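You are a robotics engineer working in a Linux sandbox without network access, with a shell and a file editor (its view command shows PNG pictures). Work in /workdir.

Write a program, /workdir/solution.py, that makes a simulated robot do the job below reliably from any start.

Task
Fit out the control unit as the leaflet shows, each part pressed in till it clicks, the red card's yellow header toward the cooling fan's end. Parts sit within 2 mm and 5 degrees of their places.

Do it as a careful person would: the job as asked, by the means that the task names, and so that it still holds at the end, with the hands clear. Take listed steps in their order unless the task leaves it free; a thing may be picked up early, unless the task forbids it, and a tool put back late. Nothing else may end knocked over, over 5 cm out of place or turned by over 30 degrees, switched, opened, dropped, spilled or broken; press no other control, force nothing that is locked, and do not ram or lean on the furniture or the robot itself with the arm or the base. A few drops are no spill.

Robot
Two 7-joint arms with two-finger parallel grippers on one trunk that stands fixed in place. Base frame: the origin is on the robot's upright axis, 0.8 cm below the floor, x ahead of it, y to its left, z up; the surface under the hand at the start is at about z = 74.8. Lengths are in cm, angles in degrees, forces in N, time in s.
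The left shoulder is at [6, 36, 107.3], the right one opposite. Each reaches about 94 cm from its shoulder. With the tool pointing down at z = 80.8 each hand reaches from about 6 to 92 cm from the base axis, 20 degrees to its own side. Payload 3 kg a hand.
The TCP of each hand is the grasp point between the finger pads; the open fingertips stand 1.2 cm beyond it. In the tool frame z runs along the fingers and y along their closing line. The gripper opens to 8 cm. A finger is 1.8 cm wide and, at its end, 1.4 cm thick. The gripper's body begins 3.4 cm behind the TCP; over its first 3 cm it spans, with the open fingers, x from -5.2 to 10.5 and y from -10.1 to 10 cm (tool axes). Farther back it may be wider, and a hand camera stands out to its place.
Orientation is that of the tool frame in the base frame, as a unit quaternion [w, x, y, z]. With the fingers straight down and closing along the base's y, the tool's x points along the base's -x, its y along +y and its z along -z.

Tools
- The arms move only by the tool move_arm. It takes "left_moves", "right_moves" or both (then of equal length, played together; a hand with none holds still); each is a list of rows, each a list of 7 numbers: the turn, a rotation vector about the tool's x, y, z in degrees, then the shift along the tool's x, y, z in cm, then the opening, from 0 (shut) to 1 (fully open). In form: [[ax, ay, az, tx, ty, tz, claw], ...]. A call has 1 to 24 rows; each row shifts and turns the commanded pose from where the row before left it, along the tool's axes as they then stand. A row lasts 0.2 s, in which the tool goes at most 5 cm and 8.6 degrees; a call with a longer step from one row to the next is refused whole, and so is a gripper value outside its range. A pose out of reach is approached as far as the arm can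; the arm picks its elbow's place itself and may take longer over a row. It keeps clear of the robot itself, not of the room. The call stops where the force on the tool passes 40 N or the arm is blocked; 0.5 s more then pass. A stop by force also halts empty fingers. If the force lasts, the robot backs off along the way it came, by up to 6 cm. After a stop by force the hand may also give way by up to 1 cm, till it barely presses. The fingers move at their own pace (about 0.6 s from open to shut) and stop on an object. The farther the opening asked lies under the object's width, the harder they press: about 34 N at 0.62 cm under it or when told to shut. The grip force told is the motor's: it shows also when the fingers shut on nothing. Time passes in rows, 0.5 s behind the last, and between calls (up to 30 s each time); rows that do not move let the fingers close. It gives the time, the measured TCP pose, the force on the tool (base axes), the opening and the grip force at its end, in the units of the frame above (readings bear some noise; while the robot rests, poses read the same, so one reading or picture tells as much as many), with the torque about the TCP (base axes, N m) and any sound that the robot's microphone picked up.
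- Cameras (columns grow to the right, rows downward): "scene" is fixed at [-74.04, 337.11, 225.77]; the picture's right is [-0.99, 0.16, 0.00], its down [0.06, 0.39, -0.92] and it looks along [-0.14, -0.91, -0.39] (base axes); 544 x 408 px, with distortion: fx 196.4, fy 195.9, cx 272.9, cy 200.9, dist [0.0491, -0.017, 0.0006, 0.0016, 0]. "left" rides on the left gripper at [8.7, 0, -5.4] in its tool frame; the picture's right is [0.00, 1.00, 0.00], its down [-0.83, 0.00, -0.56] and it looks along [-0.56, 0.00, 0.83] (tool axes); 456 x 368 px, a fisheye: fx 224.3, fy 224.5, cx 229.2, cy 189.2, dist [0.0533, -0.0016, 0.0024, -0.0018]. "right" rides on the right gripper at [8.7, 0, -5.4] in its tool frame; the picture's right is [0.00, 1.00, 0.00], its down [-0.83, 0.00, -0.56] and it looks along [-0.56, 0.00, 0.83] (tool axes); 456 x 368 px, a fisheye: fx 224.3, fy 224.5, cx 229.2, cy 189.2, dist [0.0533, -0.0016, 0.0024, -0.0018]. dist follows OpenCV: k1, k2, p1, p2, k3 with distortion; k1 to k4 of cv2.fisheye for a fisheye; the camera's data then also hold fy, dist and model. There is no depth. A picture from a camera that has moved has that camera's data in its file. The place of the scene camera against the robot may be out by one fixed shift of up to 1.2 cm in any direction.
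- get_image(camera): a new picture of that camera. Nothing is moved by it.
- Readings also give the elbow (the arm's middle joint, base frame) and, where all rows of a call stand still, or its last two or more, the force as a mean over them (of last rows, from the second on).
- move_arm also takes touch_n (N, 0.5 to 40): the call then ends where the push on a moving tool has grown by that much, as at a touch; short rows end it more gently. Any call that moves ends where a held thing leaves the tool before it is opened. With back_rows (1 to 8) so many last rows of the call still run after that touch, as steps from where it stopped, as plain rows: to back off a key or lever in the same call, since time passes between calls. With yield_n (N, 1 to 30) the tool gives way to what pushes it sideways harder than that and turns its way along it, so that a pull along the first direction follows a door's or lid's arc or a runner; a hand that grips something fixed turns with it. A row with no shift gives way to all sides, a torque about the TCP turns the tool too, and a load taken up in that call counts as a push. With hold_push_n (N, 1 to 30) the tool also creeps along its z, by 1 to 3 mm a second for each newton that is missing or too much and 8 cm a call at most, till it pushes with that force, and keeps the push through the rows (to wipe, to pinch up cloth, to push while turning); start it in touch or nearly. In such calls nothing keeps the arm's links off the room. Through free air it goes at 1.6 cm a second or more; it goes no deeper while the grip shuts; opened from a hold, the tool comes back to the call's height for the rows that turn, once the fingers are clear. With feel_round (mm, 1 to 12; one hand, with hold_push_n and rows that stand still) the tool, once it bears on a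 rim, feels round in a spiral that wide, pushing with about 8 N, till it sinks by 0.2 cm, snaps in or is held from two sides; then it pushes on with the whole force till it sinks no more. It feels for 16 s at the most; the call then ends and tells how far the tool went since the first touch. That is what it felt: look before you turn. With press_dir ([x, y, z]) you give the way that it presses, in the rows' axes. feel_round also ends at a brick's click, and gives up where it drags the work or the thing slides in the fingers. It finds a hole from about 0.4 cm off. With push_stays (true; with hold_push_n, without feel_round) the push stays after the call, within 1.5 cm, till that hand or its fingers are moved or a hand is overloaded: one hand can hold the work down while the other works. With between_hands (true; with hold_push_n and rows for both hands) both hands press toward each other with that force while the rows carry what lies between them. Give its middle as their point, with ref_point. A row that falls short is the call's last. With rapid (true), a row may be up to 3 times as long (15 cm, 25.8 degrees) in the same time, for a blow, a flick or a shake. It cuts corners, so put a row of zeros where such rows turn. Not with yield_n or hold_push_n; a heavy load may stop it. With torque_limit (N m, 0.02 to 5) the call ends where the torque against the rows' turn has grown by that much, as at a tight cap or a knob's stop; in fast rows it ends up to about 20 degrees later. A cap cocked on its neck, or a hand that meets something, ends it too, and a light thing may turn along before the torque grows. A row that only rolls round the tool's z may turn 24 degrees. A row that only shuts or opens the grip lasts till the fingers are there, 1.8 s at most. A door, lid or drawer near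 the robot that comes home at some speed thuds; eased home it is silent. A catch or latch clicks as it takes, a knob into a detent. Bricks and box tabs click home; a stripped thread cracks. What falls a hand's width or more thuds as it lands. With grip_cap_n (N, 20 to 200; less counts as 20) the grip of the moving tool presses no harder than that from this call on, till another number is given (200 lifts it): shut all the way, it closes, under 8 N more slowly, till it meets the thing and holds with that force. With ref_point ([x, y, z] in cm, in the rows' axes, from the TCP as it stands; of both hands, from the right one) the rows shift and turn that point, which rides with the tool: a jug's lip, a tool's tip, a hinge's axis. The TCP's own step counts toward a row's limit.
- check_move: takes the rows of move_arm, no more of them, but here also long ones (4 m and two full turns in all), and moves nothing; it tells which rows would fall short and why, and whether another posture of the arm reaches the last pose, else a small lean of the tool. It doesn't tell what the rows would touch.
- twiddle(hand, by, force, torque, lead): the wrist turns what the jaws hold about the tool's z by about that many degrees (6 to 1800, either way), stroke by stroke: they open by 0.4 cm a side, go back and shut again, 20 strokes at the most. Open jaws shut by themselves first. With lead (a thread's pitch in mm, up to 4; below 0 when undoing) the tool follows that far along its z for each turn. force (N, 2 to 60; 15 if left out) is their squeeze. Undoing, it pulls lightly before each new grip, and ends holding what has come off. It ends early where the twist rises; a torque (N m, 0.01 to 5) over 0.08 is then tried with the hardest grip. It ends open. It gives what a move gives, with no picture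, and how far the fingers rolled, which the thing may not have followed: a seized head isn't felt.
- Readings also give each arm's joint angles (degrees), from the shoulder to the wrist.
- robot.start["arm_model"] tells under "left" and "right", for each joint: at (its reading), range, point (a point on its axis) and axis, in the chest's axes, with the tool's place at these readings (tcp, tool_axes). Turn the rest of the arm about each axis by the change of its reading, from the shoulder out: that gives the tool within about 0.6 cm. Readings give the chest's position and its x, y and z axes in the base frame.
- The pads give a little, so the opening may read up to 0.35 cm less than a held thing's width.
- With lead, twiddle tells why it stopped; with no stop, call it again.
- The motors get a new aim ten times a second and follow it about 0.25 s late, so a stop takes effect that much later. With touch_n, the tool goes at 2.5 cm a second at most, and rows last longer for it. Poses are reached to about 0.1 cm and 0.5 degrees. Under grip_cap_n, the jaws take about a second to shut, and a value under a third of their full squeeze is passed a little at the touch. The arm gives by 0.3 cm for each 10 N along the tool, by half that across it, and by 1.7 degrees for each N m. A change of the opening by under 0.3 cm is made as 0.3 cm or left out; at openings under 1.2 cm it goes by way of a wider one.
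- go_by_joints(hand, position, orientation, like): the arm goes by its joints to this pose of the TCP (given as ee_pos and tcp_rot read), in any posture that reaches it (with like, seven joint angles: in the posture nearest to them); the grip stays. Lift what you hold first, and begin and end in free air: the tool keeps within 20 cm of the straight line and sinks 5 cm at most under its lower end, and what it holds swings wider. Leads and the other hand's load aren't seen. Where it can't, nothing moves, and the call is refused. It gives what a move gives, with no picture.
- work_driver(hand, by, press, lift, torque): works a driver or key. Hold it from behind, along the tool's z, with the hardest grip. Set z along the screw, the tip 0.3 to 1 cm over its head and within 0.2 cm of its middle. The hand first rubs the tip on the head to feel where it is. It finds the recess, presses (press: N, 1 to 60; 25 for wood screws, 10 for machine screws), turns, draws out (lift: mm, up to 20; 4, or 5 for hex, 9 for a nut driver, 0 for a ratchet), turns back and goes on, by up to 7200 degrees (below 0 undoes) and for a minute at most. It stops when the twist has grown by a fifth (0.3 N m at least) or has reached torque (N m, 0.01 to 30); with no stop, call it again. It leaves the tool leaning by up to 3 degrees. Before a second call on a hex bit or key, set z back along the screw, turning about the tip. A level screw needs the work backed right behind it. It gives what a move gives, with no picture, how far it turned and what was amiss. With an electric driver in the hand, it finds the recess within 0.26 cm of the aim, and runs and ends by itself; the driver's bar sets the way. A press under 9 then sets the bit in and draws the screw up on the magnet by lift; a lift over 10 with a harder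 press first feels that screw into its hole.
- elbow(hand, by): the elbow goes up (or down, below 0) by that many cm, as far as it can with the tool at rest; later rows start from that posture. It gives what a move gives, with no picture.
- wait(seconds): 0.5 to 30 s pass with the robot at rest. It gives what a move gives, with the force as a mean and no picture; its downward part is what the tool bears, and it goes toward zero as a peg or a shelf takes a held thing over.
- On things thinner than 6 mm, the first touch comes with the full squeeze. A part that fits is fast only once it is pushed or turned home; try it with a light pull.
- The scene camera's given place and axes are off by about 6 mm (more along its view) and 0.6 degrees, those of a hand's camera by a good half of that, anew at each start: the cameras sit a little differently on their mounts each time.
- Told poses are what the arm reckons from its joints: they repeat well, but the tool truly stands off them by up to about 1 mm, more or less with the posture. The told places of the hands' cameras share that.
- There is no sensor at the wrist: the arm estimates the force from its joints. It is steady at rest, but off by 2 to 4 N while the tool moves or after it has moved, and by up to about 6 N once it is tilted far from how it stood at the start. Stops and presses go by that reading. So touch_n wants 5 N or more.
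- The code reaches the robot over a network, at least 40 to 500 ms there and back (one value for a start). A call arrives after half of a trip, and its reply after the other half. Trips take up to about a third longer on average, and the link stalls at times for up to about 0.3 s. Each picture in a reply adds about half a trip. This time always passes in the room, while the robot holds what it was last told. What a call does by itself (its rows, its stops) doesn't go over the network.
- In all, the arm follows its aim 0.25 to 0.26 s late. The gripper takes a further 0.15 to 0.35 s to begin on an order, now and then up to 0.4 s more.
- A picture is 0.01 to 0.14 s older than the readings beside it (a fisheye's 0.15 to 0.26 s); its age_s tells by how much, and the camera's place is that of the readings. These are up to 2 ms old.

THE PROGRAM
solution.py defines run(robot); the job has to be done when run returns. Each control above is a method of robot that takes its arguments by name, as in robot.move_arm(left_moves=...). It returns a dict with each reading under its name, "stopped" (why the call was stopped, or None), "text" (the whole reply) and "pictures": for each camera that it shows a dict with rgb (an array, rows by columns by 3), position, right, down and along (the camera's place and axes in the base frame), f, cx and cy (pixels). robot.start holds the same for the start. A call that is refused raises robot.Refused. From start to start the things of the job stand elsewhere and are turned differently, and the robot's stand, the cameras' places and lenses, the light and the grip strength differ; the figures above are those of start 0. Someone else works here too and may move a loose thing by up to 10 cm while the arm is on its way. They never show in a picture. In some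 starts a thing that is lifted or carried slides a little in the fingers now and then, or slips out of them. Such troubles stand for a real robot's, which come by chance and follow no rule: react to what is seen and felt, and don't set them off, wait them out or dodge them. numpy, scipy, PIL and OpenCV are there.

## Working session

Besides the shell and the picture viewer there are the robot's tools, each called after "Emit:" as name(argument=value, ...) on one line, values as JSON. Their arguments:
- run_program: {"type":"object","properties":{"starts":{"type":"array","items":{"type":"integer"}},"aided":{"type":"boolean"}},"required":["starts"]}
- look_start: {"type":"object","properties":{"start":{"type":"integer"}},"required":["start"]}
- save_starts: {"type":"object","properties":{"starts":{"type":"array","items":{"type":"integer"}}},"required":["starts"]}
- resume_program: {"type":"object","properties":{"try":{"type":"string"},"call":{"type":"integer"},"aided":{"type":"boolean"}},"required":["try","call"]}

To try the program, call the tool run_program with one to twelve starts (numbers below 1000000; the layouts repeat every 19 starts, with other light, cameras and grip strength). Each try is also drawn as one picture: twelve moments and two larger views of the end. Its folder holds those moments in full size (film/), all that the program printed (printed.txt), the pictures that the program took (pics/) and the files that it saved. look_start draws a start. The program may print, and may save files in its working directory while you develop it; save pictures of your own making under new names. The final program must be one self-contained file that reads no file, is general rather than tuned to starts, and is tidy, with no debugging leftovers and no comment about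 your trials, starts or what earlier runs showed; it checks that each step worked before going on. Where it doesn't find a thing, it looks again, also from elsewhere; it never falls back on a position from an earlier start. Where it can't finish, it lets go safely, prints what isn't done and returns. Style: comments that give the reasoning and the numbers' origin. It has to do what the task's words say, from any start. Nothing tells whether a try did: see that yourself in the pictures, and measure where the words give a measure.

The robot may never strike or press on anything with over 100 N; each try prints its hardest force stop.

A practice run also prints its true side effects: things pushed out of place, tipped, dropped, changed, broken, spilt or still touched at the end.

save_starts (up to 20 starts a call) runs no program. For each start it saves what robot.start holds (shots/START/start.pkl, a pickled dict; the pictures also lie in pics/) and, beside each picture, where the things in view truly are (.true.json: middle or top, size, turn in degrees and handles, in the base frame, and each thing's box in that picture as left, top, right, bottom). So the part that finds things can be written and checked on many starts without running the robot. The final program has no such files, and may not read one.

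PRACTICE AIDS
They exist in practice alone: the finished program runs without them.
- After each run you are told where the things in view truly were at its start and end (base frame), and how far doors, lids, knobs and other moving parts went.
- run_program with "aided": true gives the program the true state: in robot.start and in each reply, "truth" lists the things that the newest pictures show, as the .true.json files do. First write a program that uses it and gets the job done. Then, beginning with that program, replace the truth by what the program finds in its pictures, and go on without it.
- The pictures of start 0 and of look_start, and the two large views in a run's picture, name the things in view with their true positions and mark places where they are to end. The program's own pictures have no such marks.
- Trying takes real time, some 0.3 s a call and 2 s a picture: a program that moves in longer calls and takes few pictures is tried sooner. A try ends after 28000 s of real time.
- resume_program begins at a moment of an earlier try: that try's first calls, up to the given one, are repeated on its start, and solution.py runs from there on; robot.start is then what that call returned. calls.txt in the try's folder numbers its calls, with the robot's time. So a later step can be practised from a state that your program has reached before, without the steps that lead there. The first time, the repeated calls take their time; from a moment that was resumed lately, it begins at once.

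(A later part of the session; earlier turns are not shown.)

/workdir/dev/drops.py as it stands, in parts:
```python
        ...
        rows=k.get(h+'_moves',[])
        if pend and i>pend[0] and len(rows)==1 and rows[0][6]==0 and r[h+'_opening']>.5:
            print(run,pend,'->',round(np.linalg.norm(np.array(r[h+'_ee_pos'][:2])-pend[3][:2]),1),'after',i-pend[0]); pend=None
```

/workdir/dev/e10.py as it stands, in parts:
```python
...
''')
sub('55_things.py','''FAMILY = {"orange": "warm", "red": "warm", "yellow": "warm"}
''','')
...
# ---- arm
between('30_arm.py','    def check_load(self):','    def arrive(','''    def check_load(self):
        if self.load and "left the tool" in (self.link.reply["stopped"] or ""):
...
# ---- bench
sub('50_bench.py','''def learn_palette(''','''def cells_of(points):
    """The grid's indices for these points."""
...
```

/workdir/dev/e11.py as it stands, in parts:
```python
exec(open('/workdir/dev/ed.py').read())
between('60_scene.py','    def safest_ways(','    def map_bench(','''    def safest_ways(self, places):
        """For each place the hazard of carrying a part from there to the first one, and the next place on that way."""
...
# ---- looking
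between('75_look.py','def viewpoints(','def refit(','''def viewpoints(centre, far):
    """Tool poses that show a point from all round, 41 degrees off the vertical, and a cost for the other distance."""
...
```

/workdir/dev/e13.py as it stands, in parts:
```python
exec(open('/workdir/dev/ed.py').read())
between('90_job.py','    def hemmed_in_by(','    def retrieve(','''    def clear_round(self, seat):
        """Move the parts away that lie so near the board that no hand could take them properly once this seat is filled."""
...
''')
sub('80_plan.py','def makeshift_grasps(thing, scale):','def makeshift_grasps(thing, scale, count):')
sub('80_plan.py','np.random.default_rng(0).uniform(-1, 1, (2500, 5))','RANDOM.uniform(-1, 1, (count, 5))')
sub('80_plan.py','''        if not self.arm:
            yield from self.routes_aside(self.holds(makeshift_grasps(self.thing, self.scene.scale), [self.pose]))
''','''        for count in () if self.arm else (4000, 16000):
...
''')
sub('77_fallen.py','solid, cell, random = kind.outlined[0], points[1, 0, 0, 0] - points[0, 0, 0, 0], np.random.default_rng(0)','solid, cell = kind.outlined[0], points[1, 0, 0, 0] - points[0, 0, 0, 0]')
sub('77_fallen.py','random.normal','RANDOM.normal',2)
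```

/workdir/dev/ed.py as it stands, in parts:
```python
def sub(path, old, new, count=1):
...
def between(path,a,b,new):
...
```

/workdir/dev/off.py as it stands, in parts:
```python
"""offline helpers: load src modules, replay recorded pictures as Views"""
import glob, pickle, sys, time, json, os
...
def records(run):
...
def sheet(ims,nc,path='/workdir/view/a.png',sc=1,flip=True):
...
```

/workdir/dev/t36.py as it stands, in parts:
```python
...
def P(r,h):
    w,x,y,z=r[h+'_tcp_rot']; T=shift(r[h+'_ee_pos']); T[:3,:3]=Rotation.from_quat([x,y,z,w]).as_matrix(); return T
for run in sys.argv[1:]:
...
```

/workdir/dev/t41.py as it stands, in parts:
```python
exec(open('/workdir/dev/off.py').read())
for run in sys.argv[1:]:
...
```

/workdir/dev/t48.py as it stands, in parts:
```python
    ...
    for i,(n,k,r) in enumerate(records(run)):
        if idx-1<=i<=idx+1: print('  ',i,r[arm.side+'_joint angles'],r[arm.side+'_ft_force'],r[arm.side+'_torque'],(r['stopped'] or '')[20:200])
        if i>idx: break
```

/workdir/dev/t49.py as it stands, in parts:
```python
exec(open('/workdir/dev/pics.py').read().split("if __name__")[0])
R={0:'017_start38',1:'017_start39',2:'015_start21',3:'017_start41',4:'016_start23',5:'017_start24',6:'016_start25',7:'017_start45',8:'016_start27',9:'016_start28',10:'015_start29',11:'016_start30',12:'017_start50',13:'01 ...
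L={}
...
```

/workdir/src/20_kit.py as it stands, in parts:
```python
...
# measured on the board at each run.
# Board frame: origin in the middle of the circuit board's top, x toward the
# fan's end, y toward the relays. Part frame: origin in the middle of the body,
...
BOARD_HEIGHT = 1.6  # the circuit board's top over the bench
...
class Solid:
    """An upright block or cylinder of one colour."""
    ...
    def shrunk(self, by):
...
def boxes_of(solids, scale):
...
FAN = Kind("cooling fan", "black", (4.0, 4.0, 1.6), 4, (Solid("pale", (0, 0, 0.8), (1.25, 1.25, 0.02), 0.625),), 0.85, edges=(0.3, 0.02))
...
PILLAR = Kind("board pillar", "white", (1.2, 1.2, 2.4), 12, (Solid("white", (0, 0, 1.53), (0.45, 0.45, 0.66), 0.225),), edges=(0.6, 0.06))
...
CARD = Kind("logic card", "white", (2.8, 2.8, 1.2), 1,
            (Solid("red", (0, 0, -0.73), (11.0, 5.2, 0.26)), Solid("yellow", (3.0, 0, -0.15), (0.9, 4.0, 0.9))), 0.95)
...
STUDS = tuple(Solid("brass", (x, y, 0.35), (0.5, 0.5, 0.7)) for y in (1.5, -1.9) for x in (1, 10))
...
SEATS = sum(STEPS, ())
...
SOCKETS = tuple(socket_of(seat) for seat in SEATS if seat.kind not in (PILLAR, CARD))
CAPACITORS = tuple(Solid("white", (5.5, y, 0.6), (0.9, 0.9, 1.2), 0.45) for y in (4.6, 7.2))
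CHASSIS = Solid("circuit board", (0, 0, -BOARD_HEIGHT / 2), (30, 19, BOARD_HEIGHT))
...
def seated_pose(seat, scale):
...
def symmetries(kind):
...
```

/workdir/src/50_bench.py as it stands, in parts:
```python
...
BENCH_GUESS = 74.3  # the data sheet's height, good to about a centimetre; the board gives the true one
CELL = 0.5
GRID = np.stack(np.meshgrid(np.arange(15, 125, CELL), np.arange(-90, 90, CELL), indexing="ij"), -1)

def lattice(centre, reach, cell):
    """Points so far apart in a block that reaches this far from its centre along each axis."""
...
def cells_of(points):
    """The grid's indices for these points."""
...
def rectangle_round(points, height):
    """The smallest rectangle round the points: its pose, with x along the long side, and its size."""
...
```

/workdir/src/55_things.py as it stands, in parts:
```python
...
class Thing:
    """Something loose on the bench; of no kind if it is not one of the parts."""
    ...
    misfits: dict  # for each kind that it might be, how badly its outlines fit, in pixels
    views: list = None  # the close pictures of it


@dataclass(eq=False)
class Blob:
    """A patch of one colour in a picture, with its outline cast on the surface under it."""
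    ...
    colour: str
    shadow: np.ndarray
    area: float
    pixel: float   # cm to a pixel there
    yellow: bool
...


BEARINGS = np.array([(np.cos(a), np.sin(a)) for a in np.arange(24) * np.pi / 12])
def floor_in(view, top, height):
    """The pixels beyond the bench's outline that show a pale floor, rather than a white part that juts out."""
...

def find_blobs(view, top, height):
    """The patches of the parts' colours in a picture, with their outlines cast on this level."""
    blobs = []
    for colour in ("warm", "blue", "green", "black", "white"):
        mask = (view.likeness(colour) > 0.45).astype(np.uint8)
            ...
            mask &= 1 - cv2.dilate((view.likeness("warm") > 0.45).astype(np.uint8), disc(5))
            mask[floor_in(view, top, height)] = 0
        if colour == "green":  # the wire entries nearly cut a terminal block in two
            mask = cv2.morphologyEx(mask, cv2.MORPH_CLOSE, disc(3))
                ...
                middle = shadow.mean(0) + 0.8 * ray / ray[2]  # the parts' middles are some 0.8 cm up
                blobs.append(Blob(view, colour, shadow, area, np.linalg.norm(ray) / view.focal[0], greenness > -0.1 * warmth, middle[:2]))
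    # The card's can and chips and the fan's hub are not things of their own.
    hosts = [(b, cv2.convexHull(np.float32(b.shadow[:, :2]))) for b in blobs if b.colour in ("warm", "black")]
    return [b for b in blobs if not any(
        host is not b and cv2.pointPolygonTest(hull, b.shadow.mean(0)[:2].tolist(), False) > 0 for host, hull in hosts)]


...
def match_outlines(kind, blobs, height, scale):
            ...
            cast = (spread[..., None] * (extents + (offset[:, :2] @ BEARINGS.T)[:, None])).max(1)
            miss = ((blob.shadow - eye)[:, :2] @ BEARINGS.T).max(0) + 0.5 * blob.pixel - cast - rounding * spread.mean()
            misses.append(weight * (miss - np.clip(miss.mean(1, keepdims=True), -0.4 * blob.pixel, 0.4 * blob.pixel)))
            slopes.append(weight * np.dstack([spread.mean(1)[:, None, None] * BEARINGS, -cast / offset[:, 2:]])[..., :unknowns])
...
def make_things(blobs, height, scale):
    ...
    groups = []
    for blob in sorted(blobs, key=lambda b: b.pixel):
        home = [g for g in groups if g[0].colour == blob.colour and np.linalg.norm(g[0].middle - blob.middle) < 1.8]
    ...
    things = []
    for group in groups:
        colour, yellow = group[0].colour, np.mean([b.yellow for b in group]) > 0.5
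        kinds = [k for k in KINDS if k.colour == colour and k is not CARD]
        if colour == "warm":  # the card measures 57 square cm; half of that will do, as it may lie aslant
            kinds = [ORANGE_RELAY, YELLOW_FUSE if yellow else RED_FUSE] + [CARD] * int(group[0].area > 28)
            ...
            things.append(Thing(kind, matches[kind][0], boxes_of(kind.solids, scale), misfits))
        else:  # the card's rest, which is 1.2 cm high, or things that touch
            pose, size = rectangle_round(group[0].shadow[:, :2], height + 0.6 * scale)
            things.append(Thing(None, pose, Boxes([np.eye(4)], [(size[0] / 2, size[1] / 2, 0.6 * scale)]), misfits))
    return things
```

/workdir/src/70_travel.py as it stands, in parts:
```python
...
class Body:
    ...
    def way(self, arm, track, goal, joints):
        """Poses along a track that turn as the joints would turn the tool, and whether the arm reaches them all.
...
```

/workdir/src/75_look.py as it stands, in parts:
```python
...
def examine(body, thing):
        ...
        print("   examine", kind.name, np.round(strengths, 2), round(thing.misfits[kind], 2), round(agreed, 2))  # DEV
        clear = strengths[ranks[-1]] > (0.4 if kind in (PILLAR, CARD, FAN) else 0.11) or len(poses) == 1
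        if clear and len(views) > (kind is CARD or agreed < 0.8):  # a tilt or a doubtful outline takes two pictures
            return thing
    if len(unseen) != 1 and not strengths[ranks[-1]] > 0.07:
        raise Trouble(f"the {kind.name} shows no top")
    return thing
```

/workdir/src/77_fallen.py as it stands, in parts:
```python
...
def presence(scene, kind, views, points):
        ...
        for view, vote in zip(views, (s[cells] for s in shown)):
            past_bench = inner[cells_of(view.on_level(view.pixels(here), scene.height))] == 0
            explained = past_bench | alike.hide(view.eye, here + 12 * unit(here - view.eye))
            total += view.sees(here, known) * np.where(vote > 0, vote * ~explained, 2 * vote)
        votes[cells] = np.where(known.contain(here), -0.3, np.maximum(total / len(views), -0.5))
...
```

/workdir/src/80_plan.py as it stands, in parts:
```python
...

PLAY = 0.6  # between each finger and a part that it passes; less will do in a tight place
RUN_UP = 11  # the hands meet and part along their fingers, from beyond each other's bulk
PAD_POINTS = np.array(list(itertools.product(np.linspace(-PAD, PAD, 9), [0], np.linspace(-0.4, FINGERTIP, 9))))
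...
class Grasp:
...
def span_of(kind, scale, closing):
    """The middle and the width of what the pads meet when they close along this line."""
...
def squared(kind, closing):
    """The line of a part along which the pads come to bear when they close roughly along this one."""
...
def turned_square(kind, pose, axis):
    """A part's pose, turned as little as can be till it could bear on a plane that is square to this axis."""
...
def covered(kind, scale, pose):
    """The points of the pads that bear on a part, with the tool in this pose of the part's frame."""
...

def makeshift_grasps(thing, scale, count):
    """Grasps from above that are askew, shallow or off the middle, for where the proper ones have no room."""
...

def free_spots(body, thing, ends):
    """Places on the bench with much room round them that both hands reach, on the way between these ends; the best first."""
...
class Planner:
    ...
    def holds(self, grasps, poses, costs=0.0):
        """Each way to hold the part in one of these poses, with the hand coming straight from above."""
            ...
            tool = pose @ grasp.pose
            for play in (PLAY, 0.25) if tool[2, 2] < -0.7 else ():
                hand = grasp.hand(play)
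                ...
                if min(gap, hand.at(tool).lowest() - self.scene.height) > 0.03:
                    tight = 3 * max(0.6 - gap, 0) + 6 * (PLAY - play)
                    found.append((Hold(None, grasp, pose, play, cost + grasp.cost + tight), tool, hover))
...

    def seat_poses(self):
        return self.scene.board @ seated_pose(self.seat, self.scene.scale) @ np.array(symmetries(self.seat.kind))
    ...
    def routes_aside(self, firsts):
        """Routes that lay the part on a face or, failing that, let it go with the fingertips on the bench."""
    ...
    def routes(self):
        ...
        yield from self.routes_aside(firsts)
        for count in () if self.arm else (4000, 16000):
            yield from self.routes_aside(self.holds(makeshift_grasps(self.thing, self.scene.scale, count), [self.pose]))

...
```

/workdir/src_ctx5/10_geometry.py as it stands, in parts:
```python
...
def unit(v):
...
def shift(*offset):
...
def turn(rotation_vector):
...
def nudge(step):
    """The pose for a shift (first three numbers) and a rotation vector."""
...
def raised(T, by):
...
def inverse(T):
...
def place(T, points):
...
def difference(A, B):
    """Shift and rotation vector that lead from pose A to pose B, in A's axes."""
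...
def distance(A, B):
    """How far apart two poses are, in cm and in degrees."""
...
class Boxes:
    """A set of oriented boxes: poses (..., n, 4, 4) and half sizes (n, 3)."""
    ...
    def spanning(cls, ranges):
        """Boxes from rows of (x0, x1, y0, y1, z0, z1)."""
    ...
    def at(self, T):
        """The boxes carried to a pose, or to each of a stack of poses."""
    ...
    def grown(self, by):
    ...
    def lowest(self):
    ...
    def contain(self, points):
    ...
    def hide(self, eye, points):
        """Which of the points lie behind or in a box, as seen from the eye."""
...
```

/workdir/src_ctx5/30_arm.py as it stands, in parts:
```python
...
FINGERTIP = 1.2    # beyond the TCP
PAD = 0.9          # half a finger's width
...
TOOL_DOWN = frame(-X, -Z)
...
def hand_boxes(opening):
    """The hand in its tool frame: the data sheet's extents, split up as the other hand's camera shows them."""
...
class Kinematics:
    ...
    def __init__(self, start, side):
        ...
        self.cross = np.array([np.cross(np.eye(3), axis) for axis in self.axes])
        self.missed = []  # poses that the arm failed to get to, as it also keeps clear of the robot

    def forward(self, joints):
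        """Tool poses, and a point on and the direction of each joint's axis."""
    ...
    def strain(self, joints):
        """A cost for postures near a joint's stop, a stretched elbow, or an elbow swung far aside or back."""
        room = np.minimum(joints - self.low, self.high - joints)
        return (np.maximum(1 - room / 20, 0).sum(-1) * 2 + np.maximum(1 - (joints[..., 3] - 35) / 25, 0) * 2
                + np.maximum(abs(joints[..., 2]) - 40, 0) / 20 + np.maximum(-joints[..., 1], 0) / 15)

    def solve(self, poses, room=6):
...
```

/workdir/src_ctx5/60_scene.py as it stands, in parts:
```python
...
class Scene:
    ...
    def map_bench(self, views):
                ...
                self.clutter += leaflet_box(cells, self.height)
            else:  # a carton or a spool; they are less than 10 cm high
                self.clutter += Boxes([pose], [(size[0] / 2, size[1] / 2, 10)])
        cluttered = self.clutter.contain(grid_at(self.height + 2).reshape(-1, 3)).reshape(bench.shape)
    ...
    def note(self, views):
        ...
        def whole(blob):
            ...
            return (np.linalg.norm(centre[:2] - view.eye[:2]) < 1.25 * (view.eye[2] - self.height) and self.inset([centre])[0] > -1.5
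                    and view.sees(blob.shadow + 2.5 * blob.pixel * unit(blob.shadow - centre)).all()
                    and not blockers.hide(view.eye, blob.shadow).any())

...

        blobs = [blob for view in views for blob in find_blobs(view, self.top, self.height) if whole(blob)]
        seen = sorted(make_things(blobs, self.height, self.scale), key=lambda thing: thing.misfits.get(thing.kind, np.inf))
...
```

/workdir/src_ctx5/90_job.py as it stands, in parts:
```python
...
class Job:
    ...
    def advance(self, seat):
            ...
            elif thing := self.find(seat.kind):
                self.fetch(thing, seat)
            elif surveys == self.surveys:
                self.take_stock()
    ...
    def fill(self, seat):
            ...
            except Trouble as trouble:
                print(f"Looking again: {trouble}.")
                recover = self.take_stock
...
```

```bash
cd /workdir && cat > dev/sim.py <<'E'
"""kinematic stand-in for the robot with a flat-shaded renderer: sim.py seed... (env TROUBLE=0/1, HARD=0/1); logs in sim/SEED.txt"""
import os; os.environ['OMP_NUM_THREADS']=os.environ['OPENBLAS_NUM_THREADS']='1'
exec(open('/workdir/dev/off.py').read())
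import traceback, builtins
cv2.setNumThreads(1)
START=next(records('017_start50'))[2]
COL=dict(bench=(130,160,165),floor=(150,140,120),socket=(28,30,30),black=(38,40,40),header=(65,165,95),white=(205,212,195),pale=(190,195,180),orange=(220,110,40),blue=(55,90,195),
         yellow=(215,195,50),red=(190,42,48),green=(65,170,100),brass=(170,140,60)); COL['circuit board']=(38,92,52)
REST=(Solid('white',(0,0,.6),(6.5,2.2,1.2)),Solid('white',(-2.9,0,.5),(.9,5.4,1)),Solid('white',(2.9,0,.5),(.9,5.4,1)))
class Part:
    def __init__(s,kind,pose): s.kind,s.pose,s.seat=kind,pose,None
class Sim:
    class Refused(Exception): pass
    def __init__(s,seed,trouble,hard):
        s.rng=r=np.random.default_rng(seed); s.trouble=trouble; s.n=0; s.t=0; s.events=[]; s.pics={}
        s.h=74.3+r.uniform(-1,1); s.k=k=r.uniform(.94,1.08)
        while True:
            c=np.array([r.uniform(48,75),r.uniform(-12,22)]); T=shift(*c,s.h)@turn(Z*r.uniform(-18,18))
            s.board=raised(T,BOARD_HEIGHT*k)@turn(Z*(r.normal(92,10)+180*r.integers(2)))
            s.leaf=T@shift(r.uniform(15,26),r.uniform(-5,26),0)@turn(Y*34); s.leafbox=Boxes.spanning([(0,.3,-21,21,0,30)]).at(s.leaf)
            if s.leafbox.gap(boxes_of([CHASSIS],k).at(s.board))>1.5: break
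        s.T=T; s.extent=(-r.uniform(20,31),55,-r.uniform(60,100),r.uniform(60,100))
        s.spools=[T@shift(r.uniform(28,40),-r.uniform(38,45)-12*i,0) for i in range(2)]
        s.parts=[]; s.rest=shift(0,0,-50); s.arms={}
        s.rest=s.scatter(boxes_of(REST,k),np.eye(4),False)
        for seat in SEATS:
            kind=seat.kind; face=np.eye(4) if kind in (CARD,FAN) else [turn(Y*90),turn(X*90)][int(np.argmin(kind.size))]@turn(Z*180*r.integers(2))
            s.parts.append(Part(kind,s.scatter(boxes_of(kind.solids,k),face,hard and r.random()<hard)))
        s.start=dict(START); link=Link(s)
        for side in ('left','right'):
            a=Arm(link,side); p=START['pictures'][side]
            s.arms[side]=dict(kin=a.kinematics,aim=a.pose,pose=a.pose,q=a.joints,open=8.,held=None,told=a.told_mount,mount=nudge(r.normal(0,1,6)*(.15,.15,.3,.25,.25,.25)),cast=r.uniform(.92,1.08,3)*r.uniform(.8,1.1))
            m=(np.stack(np.meshgrid(np.arange(456),np.arange(368)),-1)-(p['cx'],p['cy']))/(p['f'],p['fy']); rr=np.linalg.norm(m,axis=-1,keepdims=True)+1e-9; an=rr
            for _ in range(8): an=rr/np.polyval(np.r_[1,p['dist']][::-1],an**2)
            s.arms[side].update(rays=np.float32(np.concatenate([m/rr*np.sin(an),np.cos(an)],-1)),ring=rr[...,0]<1.1,view=View(p,a))
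        s.slips=set(r.integers(60,650,r.integers(0,5))) if trouble else set(); s.due=0; s.moves=set(r.integers(60,600,r.integers(0,3))) if trouble else set()
    def B(s,p): return boxes_of(p.kind.solids,s.k).at(p.pose)
    def fixed(s): return sum((Boxes.spanning([(-3.5,3.5,-3.5,3.5,0,7)]).at(T) for T in s.spools),boxes_of([CHASSIS,*SOCKETS,*CAPACITORS,*STUDS],s.k).at(s.board)+s.leafbox+boxes_of(REST,s.k).at(s.rest))
    def loose(s,but=()): return sum((s.B(p) for p in s.parts if p not in but),Boxes())
    def ok(s,boxes,P,but=()):
        q=place(inverse(s.T),P[:3,3]); L=place(inverse(s.leaf@turn(-Y*34)),P[:3,3])
        return (q[0]>s.extent[0]+3.5 and min(np.hypot(P[0,3]-6,abs(P[1,3])-36),99)<86 and not(L[0]>0 and abs(L[1])<24) and P[0,3]>28
                and boxes.at(P).gap(s.fixed())>.3 and boxes.at(P).gap(s.loose(but)+boxes_of(REST,s.k).at(s.rest))>1.9)
    def scatter(s,boxes,face,hard):
        for i in itertools.count():
            P=s.T@shift(s.rng.uniform(-29,25),s.rng.uniform(-44,48),0)@turn(Z*s.rng.uniform(0,360))@face; P=raised(P,s.h-boxes.at(P).lowest())
            if s.ok(boxes,P) and (not hard or i>300 or boxes.at(P).gap(s.fixed())<2): return P
    def note(s,*a): s.events.append(a[0]); print('SIM',*a)
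    def reply(s,stopped=None,heard=None):
        out=dict(time=round(s.t,1),stopped=stopped,heard=heard)
        for side,a in s.arms.items():
            x,y,z,w=Rotation.from_matrix(a['pose'][:3,:3]).as_quat()
            out.update({side+'_ee_pos':a['pose'][:3,3].tolist(),side+'_tcp_rot':[w,x,y,z],side+'_joint angles':a['q'].tolist(),side+'_opening':a['open'],side+'_ft_force':[0,0,0]})
        return out
    def tick(s):
        s.n+=1; s.due+=s.n in s.slips
        if s.n>6000: raise RuntimeError('endless')
        if s.n in s.moves:
            if min(a['pose'][2,3] for a in s.arms.values())<s.h+10: s.moves.add(s.n+1); return
            free=[p for p in s.parts if not p.seat and not s.holders(p)]
            for _ in range(50):
                d=shift(*s.rng.uniform(-7,7,2),0); R=turn(Z*s.rng.uniform(-25,25))
                if s.n%3==0:
                    new=d@s.board@R
                    if boxes_of([CHASSIS],s.k).at(new).gap(s.loose([p for p in s.parts if p not in free])+s.fixed()[19:])>.5 and new[0,3]<76:
                        for p in s.parts:
                            if p.seat: p.pose=new@inverse(s.board)@p.pose
                        s.board=new; return s.note('moved','chassis')
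                elif free:
                    p=free[0]; new=d@shift(p.pose[:3,3])@R@shift(-p.pose[:3,3])@p.pose
                    if s.ok(boxes_of(p.kind.solids,s.k),new,[p]): p.pose=new; return s.note('moved',p.kind.name)
    def holders(s,p): return [a for a in s.arms.values() if a['held'] and a['held'][0] is p]
    def fall(s,p,wild):
        boxes=boxes_of(p.kind.solids,s.k); others=s.fixed()+s.loose([p])
        for i in range(200):
            P=p.pose
            if wild or i: P=shift(*s.rng.normal(0,3 if wild else .1*i,2),0)@P@turn(s.rng.normal(0,15 if p.kind in (CARD,FAN) else 60,3)*wild)
            P=turned_square(p.kind,P,Z)
            if p.kind is PILLAR and P[2,2]<-.5: P=P@turn(X*90)
            P=raised(P,s.h+7-boxes.at(P).lowest()); zs=np.arange(0,7.01,.05); g=boxes.at(np.array([raised(P,-z) for z in zs])).gap(others); P=raised(P,-zs[np.r_[g,-1].__lt__(0).argmax()-1] if g[0]>=0 else 0)
            if boxes.at(P).lowest()<s.h+.06 or abs(boxes.at(P).lowest()-s.board[2,3])<.06 and boxes_of([CHASSIS],s.k).at(s.board).contain(np.array([[*P[:2,3],s.h+.5]]))[0]:
                if place(inverse(s.T),P[:3,3])[0]>s.extent[0]+.5: break
        p.pose=P
    def grip(s,a,want):
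        if a['held'] and want>a['open']+.1:
            p=a['held'][0]; a['held']=None
            if not p.seat and not s.holders(p):
                if s.B(p).lowest()>s.h+2: s.note('LETGO',p.kind.name)
                s.fall(p,False)
        if not a['held']:
            gap=Boxes.spanning([(-PAD,PAD,-a['open']/2,a['open']/2,-.4,FINGERTIP)]).at(a['pose'])
            for p in s.parts if want<a['open'] else ():
                if gap.gap(s.B(p)[:1])<-.1:
                    pose=turned_square(p.kind,inverse(a['pose'])@p.pose,Y); m,w=span_of(p.kind,s.k,pose[1,:3]); pose[1,3]=-m
                    if want<w: a['held']=(p,pose); p.pose=a['pose']@pose; a['open']=w-.1; return
            a['open']=want
    def contact(s,a):
        hand=hand_boxes(a['open']+.2*bool(a['held'])).at(a['pose']); b=[x for x in s.arms.values() if x is not a][0]; mine=[a['held'][0]] if a['held'] else []
        if hand.gap(hand_boxes(b['open']).at(b['pose']),.1)<-.03: return 'hand'
        O=s.fixed()+s.loose(mine)
        if hand.gap(O,.1)<-.03 or hand.lowest()<s.h-.03: return 'thing'
        if mine and not mine[0].seat and (s.B(mine[0]).gap(O,.1)<-.03 or s.B(mine[0]).lowest()<s.h-.03): return 'load'
    def put(s,a,q):
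        a['q']=q; a['pose']=a['kin'].forward(q)[0][0]
        if a['held'] and not a['held'][0].seat: a['held'][0].pose=a['pose']@a['held'][1]
    def move_arm(s,touch_n=None,hold_push_n=None,press_dir=None,feel_round=None,**moves):
        s.tick(); count=len(next(iter(moves.values()))); s.t+=.5+.2*count; assert 0<count<=24
        for i in range(count):
            for name,rows in moves.items():
                a=s.arms[name[:-6]]; row=np.array(rows[i]); assert np.linalg.norm(row[:3])<=8.6 and np.linalg.norm(row[3:6])<=5 and 0<=row[6]<=1
                s.grip(a,8*row[6])
                if hold_push_n and a['held'] and not a['held'][0].seat:
                    p,pose=a['held']
                    for seat in [x for x in SEATS if x.kind is p.kind and all(q.seat is not x for q in s.parts)]:
                        for S in symmetries(p.kind):
                            home=s.board@seated_pose(seat,s.k)@S; d=difference(home,p.pose)
                            if np.hypot(*d[:2])<.4 and d[2]<1.1 and np.hypot(*d[3:5])<6 and abs(d[5])<(16 if p.kind is PILLAR else 6):
                                s.put(a,a['kin'].follow((home@inverse(pose))[None],a['q'])[0][0]); a['aim']=a['pose']; p.pose,p.seat=home,seat; return s.reply(None,'snap')
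                if not row[:6].any(): continue
                was=s.contact(a); q0=a['q']; a['aim']=a['aim']@shift(row[3:6])@turn(row[:3])
                q,ok=a['kin'].follow(a['aim'][None],q0,True,13); s.put(a,q[0]); hit=s.contact(a)
                if hit and not was:
                    q1=a['q']; lo,hi=0,1
                    for _ in range(4):
                        s.put(a,q0+(q1-q0)*(lo+hi)/2); lo,hi=(lo,(lo+hi)/2) if s.contact(a) else ((lo+hi)/2,hi)
                    s.put(a,q0+(q1-q0)*lo)
                    for b in s.arms.values(): b['aim']=b['pose']
                    if not touch_n: s.note('COLLISION',hit,name,a['pose'][:3,3])
                    return s.reply('force')
                if s.due and a['held'] and not a['held'][0].seat and len(s.holders(a['held'][0]))==1 and s.rng.random()<.03:
                    p=a['held'][0]; s.due-=1; a['held'],a['open'],a['aim']=None,0.,a['pose']; s.fall(p,True); s.note('slip',p.kind.name,p.pose[:3,3]); return s.reply('the held thing left the tool')
        for name in moves:
            a=s.arms[name[:-6]]
            if (distance(a['aim'],a['pose'])>(.3,1.2)).any(): a['aim']=a['pose']
        return s.reply()
    def go_by_joints(s,hand,position,orientation,like):
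        s.tick(); a=s.arms[hand]; G=shift(position); G[:3,:3]=Rotation.from_quat(np.roll(orientation,-1)).as_matrix(); q,ok=a['kin'].follow(G[None],like)
        if not ok[0]: raise s.Refused()
        s.put(a,q[0]); a['aim']=G; s.t+=3; return s.reply()
    def wait(s,seconds): s.tick(); s.t+=seconds; return s.reply()
    def get_image(s,camera):
        s.tick(); a=s.arms[camera]; told=a['pose']@a['told']; C=told@a['mount']; eye=C[:3,3]; rays=a['rays']@np.float32(C[:3,:3].T)
        depth=np.float32((s.h-eye[2])/np.minimum(rays[...,2],-1e-3)); Ti=inverse(s.T); q=place(Ti,eye)+rays@Ti[:3,:3].T*depth[...,None]; e=s.extent
        on=(q[...,0]>e[0])&(q[...,0]<e[1])&(q[...,1]>e[2])&(q[...,1]<e[3]); im=np.where(on[...,None],np.float32(COL['bench']),np.float32(COL['floor'])); depth[~on]=1e4
        def draw(solid,T,k,paint=None):
            T=T@shift(k*np.array(solid.middle)); half=k*np.array(solid.size)/2+1e-3; o=place(inverse(T),eye)
            px=a['view'].pixels(place(T,lattice(0,(1,1,1),.25 if half.max()>3 else 1).reshape(-1,3)*half),C); (x0,y0),(x1,y1)=np.clip(px.min(0)-3,0,999).astype(int),np.clip(px.max(0)+4,0,999).astype(int)
            d=rays[y0:y1,x0:x1]@np.float32(T[:3,:3])+1e-9
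            if not d.size: return
            A,Bb=np.float32(-half-o)/d,np.float32(half-o)/d; lo=np.minimum(A,Bb); t0,t1=lo.max(2),np.maximum(A,Bb).min(2); ax=lo.argmax(2); side=np.zeros(t0.shape,bool)
            if solid.radius>=solid.size[0]/2-.01:
                aa=(d[...,:2]**2).sum(2); bb=d[...,:2]@o[:2]; D=bb*bb-aa*(o[:2]@o[:2]-half[0]**2); sq=np.sqrt(np.maximum(D,0)); c0=(-bb-sq)/aa; side=c0>=t0-1e-4; t0=np.maximum(t0,c0); t1=np.where(D>0,np.minimum(t1,(-bb+sq)/aa),-1)
            hit=(t0<t1)&(t0>0)&(t0<depth[y0:y1,x0:x1]+1e-3); P=o+d[hit]*t0[hit][:,None]; N=np.eye(3)[ax[hit]]*-np.sign(d[hit]); N[side[hit]]=unit(P[side[hit]]*(1,1,0))
            col=np.tile(np.float32(COL[solid.colour]),(len(P),1))
            if paint: paint(P/k,N,col)
            up=N@T[2,:3]; im[y0:y1,x0:x1][hit]=col*(.72+.28*up+.06*(N@T[0,:3]))[:,None]; depth[y0:y1,x0:x1][hit]=t0[hit]
        def pictures(P,N,col):
            cell=np.floor(P[:,1:]/1.1).astype(int); inside=(abs((P[:,1]+21)%21-10.5)<6)&(abs((P[:,2]+15)%10-5.5)<3.3)&(N[:,0]<0); names=['circuit board']*6+['socket','socket','orange','blue','green','yellow','red']
            col[:]*=1.1; col[inside]=np.array([COL[n] for n in names])[((cell[:,0]*7+cell[:,1]*cell[:,0]*3+cell[:,1])%13)[inside]]
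        draw(Solid('white',(.15,0,15),(.3,42,30)),s.leaf,1,pictures)
        for T in s.spools: draw(Solid('red',(0,0,3),(6,6,6),3),T,1); draw(Solid('black',(0,0,6.5),(7,7,1),3.5),T,1)
        def rim(P,N,col): col[(abs(P[:,0])>14.5)|(abs(P[:,1])>9)]=COL['white']
        draw(CHASSIS,s.board,s.k,rim)
        for x in (*SOCKETS,*CAPACITORS,*STUDS): draw(x,s.board,s.k)
        for x in REST: draw(x,s.rest,s.k)
        for p in s.parts:
            def marks(P,N,col,kind=p.kind):
                if kind.ways: col[(abs(N[:,1])>.5)&(abs(P[:,2]-.5)<.25)&(abs((P[:,0]/.762+(kind.ways-1)/2+.5)%1-.5)<.3)&(abs(P[:,0])<.381*kind.ways)]=30
                elif kind not in (FAN,CARD,PILLAR):
                    m=(N[:,2]>.5)&(abs(P[:,1])<.2)&(abs(P[:,0])<.33*kind.size[0]); col[m]=.55*col[m]+.45*(20 if kind.colour in('white','yellow') else 235)
            for i,x in enumerate(p.kind.solids): draw(x.shrunk(.25*x.bevel+.15*x.radius*(p.kind is FAN and not i)),p.pose,s.k,None if i else marks)
        for b in s.arms.values():
            H=hand_boxes(b['open'])
            for i in range(8 if b is a else 11): draw(Solid('black' if i in(0,3,8,9) else 'white',H.poses[i,:3,3],2*H.halves[i]-.1),b['pose'],1)
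        im=cv2.GaussianBlur(np.float32(im*a['cast']*a['ring'][...,None]),(0,0),.9)+s.rng.standard_normal(im.shape,np.float32)*1.5
        pic=dict(START['pictures'][camera],rgb=np.clip(im,0,255).astype(np.uint8),position=told[:3,3],right=told[:3,0],down=told[:3,1],along=told[:3,2]); s.pics[s.n]=pic['rgb']
        return dict(pictures={camera:pic})
def simulate(seed,until=None):
    global print,RANDOM,sim,job
    RANDOM=np.random.default_rng(0); log=open(f'/workdir/sim/{seed}.txt','w'); msgs=[]
    def print(*a):
        builtins.print(f'[{sim.n}]',*a,file=log,flush=True)
        if str(a[0]).startswith('Looking again'): msgs.append(a[0][15:-1])
        if until and sim.n>=until: raise KeyboardInterrupt
    sim=Sim(seed,seed%1000>=500,(0,.3)[seed//1000%2]); t=time.time(); init=Job.__init__
    def hook(self,robot):
        global job
        init(self,robot); job=self
    Job.__init__=hook
    try: run(sim)
    except KeyboardInterrupt: print=builtins.print; return
    except Exception: print('CRASH',traceback.format_exc()); msgs.append('CRASH')
    finally: Job.__init__=init
    print=builtins.print; left=[p for p in sim.parts if not p.seat]
    import collections
    print(seed,'ok' if not left else f'FAIL {len(left)}',sim.n,f'{time.time()-t:.0f}s',*sim.events,'|',dict(collections.Counter(msgs)) or '',flush=True)
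if 'sim.py' in sys.argv[0]:
    for seed in sys.argv[1:]: simulate(int(seed))
E
mkdir -p sim; (timeout 550 python3 dev/sim.py 1 &  timeout 550 python3 dev/sim.py 2; wait); tail -5 sim/1.txt
```

```text
2 ok 811 114s | {'the blue fuse shows no top': 2, 'the hand touched something on its way down to the blue fuse': 1}
1 ok 1079 160s | {'the hand touched something on its way down to the orange relay': 5, 'the 4-way terminal block is no longer where it was': 3}
[1072]    board 0.97 [-0.    0.   -0.    0.    0.   -0.02]
[1075]    touch 0.8 0 [ 0.03  0.   -0.8  -0.    0.   -0.  ]
[1076]    press {'feel_round': 4} -0.08 1 [-0.03  0.01] [0, 0, 0]
[1078] The 4-way terminal block is in.
[1079] All parts are fitted.
```

```bash
cd /workdir && grep -B4 -m2 "touched" sim/1.txt | cut -c1-110; grep -B3 -m1 "no longer" sim/1.txt | cut -c1-110;  grep -B5 -m1 "no top" sim/2.txt | cut -c1-110; cat > dev/simpics.py <<'E'
import sys; A=sys.argv[1:]; sys.argv=['x']
exec(open('/workdir/dev/sim.py').read())
idx=[int(x) for x in A[1:]]; simulate(int(A[0]),max(idx))
sheet([sim.pics[max(k for k in sim.pics if k<=i)] for i in idx],min(3,len(idx)))
E
python3 dev/simpics.py 1 5 40 $(grep -B1 -m1 touched sim/1.txt | head -1 | sed 's/\[\([0-9]*\)\].*/\1/')
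```

```text
[21]    spot 1.83 90 1.08
[64]    examine orange relay [ nan 0.24] 0.22 1.0
[68]    pick right 1.0 [ 0.    0.    0.02 -0.21  0.   -0.  ] 0.0
[71] Looking again: the hand touched something on its way down to the orange relay.
--
[155]    press {'feel_round': 4} -0.02 1 [-0.05  0.  ] [0, 0, 0]
[157] The blue relay is in.
[160]    examine orange relay [ nan 0.26] 0.26 1.0
[163]    pick right 1.0 [ 0.   -0.    0.02  0.04 -0.    0.  ] 0.0
[166] Looking again: the hand touched something on its way down to the orange relay.
[894]    load right 1.0 1.0 [-0.02  0.    0.01] [-0.  -0.1  0. ]
[901]    examine 4-way terminal block [-0.17  0.31] 0.54 0.82
[905]    pick right 0.83 [0.02 0.   0.94 0.   1.09 0.  ] 0.0
[905] Looking again: the 4-way terminal block is no longer where it was.
[304]    examine blue fuse [ nan 0.    nan 0.01] 0.25 1.0
[307]    examine blue fuse [ nan 0.01  nan 0.01] 0.27 1.0
[310]    examine blue fuse [ nan 0.01  nan 0.01] 0.32 1.0
[313]    examine blue fuse [ nan 0.    nan 0.01] 0.36 1.0
[316]    examine blue fuse [ nan 0.    nan 0.01] 0.36 0.97
[316] Looking again: the blue fuse shows no top.
```

View /workdir/view/a.png

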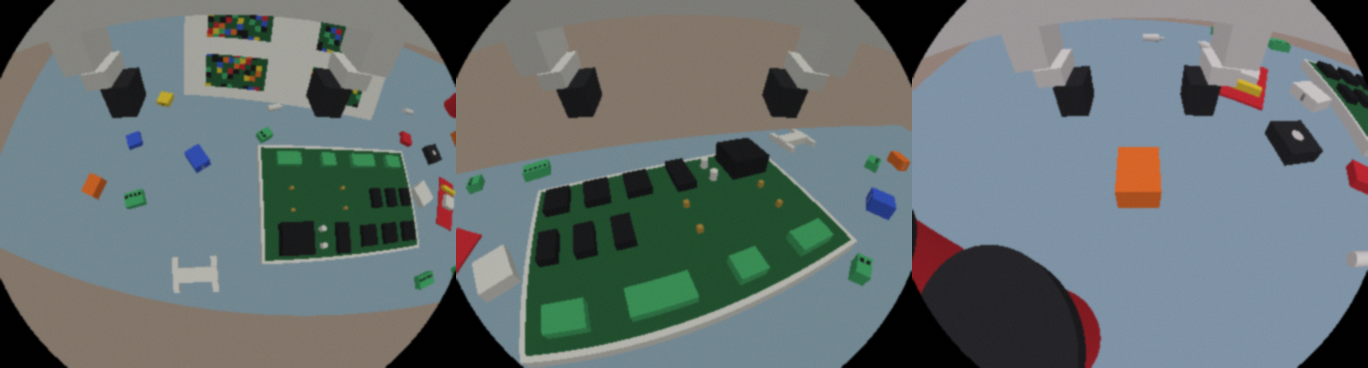

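```bash
cd /workdir && cat > /tmp/e.py <<'E'
exec(open('/workdir/dev/ed.py').read())
# A: blobs beside known things
sub('55_things.py','''    shadow: np.ndarray
    area: float''','''    shadow: np.ndarray
    cut: np.ndarray  # where that outline runs along a known thing, which may hide more of it
    area: float''')
sub('55_things.py','''def find_blobs(view, top, height):
    """The patches of the parts' colours in a picture, with their outlines cast on this level."""
    blobs = []
''','''def find_blobs(view, scene):
    """The patches of the parts' colours in a picture that are not on the control unit or the clutter."""
    blobs, height = [], scene.height
    known = (scene.clutter + scene.unit_boxes()).grown(0.3)
''')
sub('55_things.py','''            mask[floor_in(view, top, height)] = 0
''','''            mask[floor_in(view, scene.top, height)] = 0
            # The leaflet and the chassis are white too, and a part may lie right beside them.
            pale = (scene.clutter + scene.unit_boxes()[:1]).grown(0.1)
            mask[mask > 0] = ~pale.hide(view.eye, view.on_level(np.argwhere(mask)[:, ::-1], height))
''')
sub('55_things.py','''blobs.append(Blob(view, colour, shadow, area, np.linalg.norm(ray) / view.focal[0], greenness > -0.1 * warmth, middle[:2]))''',
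'''blobs.append(Blob(view, colour, shadow, known.hide(view.eye, shadow), area, np.linalg.norm(ray) / view.focal[0],
                                  greenness > -0.1 * warmth, middle[:2]))''')
sub('55_things.py','''    return [b for b in blobs if not any(''','''    return [b for b in blobs if b.cut.mean() < 0.5 and not any(''')
sub('55_things.py','''            miss = ((blob.shadow - eye)[:, :2] @ BEARINGS.T).max(0) + 0.5 * blob.pixel - cast - rounding * spread.mean()
''','''            seen = (blob.shadow - eye)[:, :2] @ BEARINGS.T
            miss = seen.max(0) + 0.5 * blob.pixel - cast - rounding * spread.mean()
            miss = np.where(blob.cut[seen.argmax(0)], np.maximum(miss, 0.3 * miss), miss)
''')
sub('55_things.py','''    for group in groups:
        colour, yellow''','''    for group in groups:
        if len(group) == 1 and group[0].cut.any():
            continue
        colour, yellow''')
sub('55_things.py','sorted(blobs, key=lambda b: b.pixel)','sorted(blobs, key=lambda b: b.pixel * (1 + 3 * b.cut.mean()))')
between('55_things.py','        else:  # the card','    return things','''        else:  # the card's rest, which is white and 1.2 cm high, parts that touch, or something as big as a spool
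            pose, size = rectangle_round(group[0].shadow[:, :2], height)
            top = TALL if colour != "white" and size[1] > 7 else 1.2 * scale
            things.append(Thing(None, pose, Boxes([np.eye(4)], [(size[0] / 2, size[1] / 2, top)]), misfits))
''')
sub('50_bench.py','CELL = 0.5\n','TALL = 10  # the cartons and spools that stand about are lower than this\nCELL = 0.5\n')
sub('60_scene.py','''            else:  # a carton or a spool; they are less than 10 cm high
                self.clutter += Boxes([pose], [(size[0] / 2, size[1] / 2, 10)])''','''            else:
                self.clutter += Boxes([pose], [(size[0] / 2, size[1] / 2, TALL)])''')
sub('60_scene.py','''unit(blob.shadow - centre)).all()
                    and not blockers.hide(view.eye, blob.shadow).any())''','''unit(blob.shadow - centre)).all())''')
sub('60_scene.py','find_blobs(view, self.top, self.height)','find_blobs(view, self)')
# B
between('77_fallen.py','            past_bench =','            total +=','''            behind = view.on_level(view.pixels(here), scene.height)
            explained = (inner[cells_of(behind)] == 0) | alike.hide(view.eye, behind)
''')
# C
between('80_plan.py','def makeshift_grasps','def free_spots','''def makeshift_grasp(thing, scale, numbers):
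    """A grasp from above that may be askew, shallow and off the middle, by five numbers from -1 to 1; None if it would not hold."""
    yaw, roll, lean, aside, depth = numbers * (200, 25, 45, 1, 1)
    kind, half = thing.kind, scale * np.array(thing.kind.size) / 2
    pose = inverse(thing.pose) @ turn(Z * yaw) @ TOOL_DOWN @ turn((roll, lean, 0))
    across, closing, approach = pose[:3, :3].T
    square = squared(kind, closing)
    skew = np.degrees(np.arccos(min(square @ closing, 1)))
    if skew > 38 or (kind is CARD and not square[1]):
        return None
    middle, width = span_of(kind, scale, closing)
    least = 0.15 if kind is PILLAR else 0.5 - half @ abs(approach)  # a round thing has to be held past its middle
    pose[:3, 3] = (middle * closing + aside * (half @ abs(across)) * across
                   + (np.interp(depth, (-1, 1), (least, 0.5)) - FINGERTIP) * approach)
    share = len(covered(kind, scale, pose)) / len(PAD_POINTS)
    cost = (skew / 12) ** 2 + abs(lean) / 30 + 10 * max(0.45 - share, 0) + 2 * aside ** 2
    return Grasp(pose, width, cost) if share > 0.15 else None


def tightness(gap):
    """A cost for passing an obstacle so closely; the fingers stray by about 0.2 cm on their way."""
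    return 3 * max(0.6 - gap, 0) + 30 * max(0.3 - gap, 0)


''')
sub('80_plan.py','tight = 3 * max(0.6 - gap, 0) + 6 * (PLAY - play)','tight = tightness(gap) + 8 * (PLAY - play)')
sub('80_plan.py','''    def seat_poses(self):''','''    def makeshift_grasps(self):
        """Grasps for where the proper ones have no room or reach: random ones, the best of which are varied again and again."""
        def fault(grasp):
            hand = grasp.hand(TIGHT_PLAY).at(self.pose @ grasp.pose)
            gap = min(hand.gap(self.obstacles, 1.0), hand[6:].lowest() - self.scene.height)
            return grasp.cost + tightness(gap) + 100 * max(self.scene.height + 0.1 - hand.lowest(), 0)

        numbers = RANDOM.uniform(-1, 1, (3000, 5))
        for spread in 0.8 ** np.arange(8):
            trials = [(grasp, row) for row in numbers if (grasp := makeshift_grasp(self.thing, self.scene.scale, row))]
            tools = np.array([self.pose @ grasp.pose for grasp, _ in trials])
            strains = np.min([arm.kinematics.solve(tools)[1] for arm in self.body.arms], 0)
            grasps, best = zip(*(trials[i] for i in np.argsort(strains + [fault(grasp) for grasp, _ in trials])[:25]))
            varied = np.repeat(best, 12, 0) + RANDOM.normal(0, spread, (12 * len(best), 5)) * (0.03, 0.15, 0.1, 0.3, 0.3)
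            numbers = np.vstack([best, np.clip(varied, -1, 1)])
        return grasps

    def seat_poses(self):''')
sub('80_plan.py','''        for count in () if self.arm else (4000, 16000):
            yield from self.routes_aside(self.holds(makeshift_grasps(self.thing, self.scene.scale, count), [self.pose]))''','''        if not self.arm:
            yield from self.routes_aside(self.holds(self.makeshift_grasps(), [self.pose]))''')
sub('80_plan.py','PLAY = 0.6  # between each finger and a part that it passes; less will do in a tight place','PLAY, TIGHT_PLAY = 0.6, 0.3  # between each finger and a part that it passes')
sub('80_plan.py','(PLAY, 0.25)','(PLAY, TIGHT_PLAY)')
# D, E
sub('55_things.py','''    views: list = None  # the close pictures of it
''','''    views: list = None  # the close pictures of it
    top_known: bool = False
''')
between('75_look.py','        clear = strengths','\n\n\n','''        clear = strengths[ranks[-1]] > (0.4 if kind in (PILLAR, CARD, FAN) else 0.11) or len(poses) == 1
        thing.top_known = clear or len(unseen) == 1 or strengths[ranks[-1]] > 0.07
        if clear and len(views) > (kind is CARD or agreed < 0.9):  # a tilt or a doubtful outline takes two pictures
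            break
    return thing''')
sub('90_job.py','''                self.fetch(thing, seat)
''','''                self.fetch(thing, seat if thing.top_known else None)
''')
# G
sub('30_arm.py','''        self.missed = []''','''        self.inward = -1 if side == "left" else 1  # the way that the first joint turns toward the other arm
        self.missed = []''')
sub('30_arm.py','''a stretched elbow, or an elbow swung far aside or back."""''','''a stretched elbow, one swung far aside or back, or a reach under the other arm."""''')
sub('30_arm.py','''np.maximum(-joints[..., 1], 0) / 15)''','''np.maximum(-joints[..., 1], 0) / 15
                + np.maximum(self.inward * joints[..., 0] - 55, 0) / 5)''')
E
python3 /tmp/e.py; python3 dev/t46.py 017_start{24,32,33,34,35,36,37,38,39,41,45,50} 015_start2{0,1,2,9} 016_start{23,25,26,27,28,30,31} | sed 's/np.float64//; s/missing {} //; s/extra {} //'
```

```text
017_start24 other 0 worst ((0.58), 'encoder module')
017_start32 other 1 worst ((0.62), 'encoder module')
017_start33 other 1 worst ((0.69), 'encoder module')
017_start34 extra {'board pillar': 1} other 1 worst ((1.44), 'board pillar')
017_start35 extra {'board pillar': 1} other 0 worst ((1.19), 'board pillar')
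017_start36 other 0 worst ((1.46), 'logic card')
017_start37 extra {'logic card': 1} other 1 worst ((1.71), 'logic card')
017_start38 other 1 worst ((0.67), 'encoder module')
017_start39 extra {'board pillar': 2} other 1 worst ((0.78), 'board pillar')
017_start41 extra {'board pillar': 1, 'logic card': 1} other 1 worst ((1.72), 'logic card')
017_start45 other 2 worst ((0.48), 'logic card')
017_start50 extra {'blue fuse': 1, 'logic card': 2} other 1 worst ((2.19), 'logic card')
015_start20 extra {'board pillar': 1} other 1 worst ((1.43), 'board pillar')
015_start21 other 1 worst ((0.74), 'board pillar')
015_start22 other 1 worst ((0.73), 'board pillar')
015_start29 extra {'logic card': 1} other 1 worst ((1.86), 'logic card')
016_start23 other 2 worst ((0.6), 'logic card')
016_start25 other 2 worst ((0.58), 'logic card')
016_start26 other 1 worst ((0.68), 'logic card')
016_start27 other 1 worst ((0.61), 'board pillar')
016_start28 other 1 worst ((0.68), 'encoder module')
016_start30 other 1 worst ((0.71), 'board pillar')
016_start31 extra {'logic card': 1} other 1 worst ((1.75), 'logic card')
```

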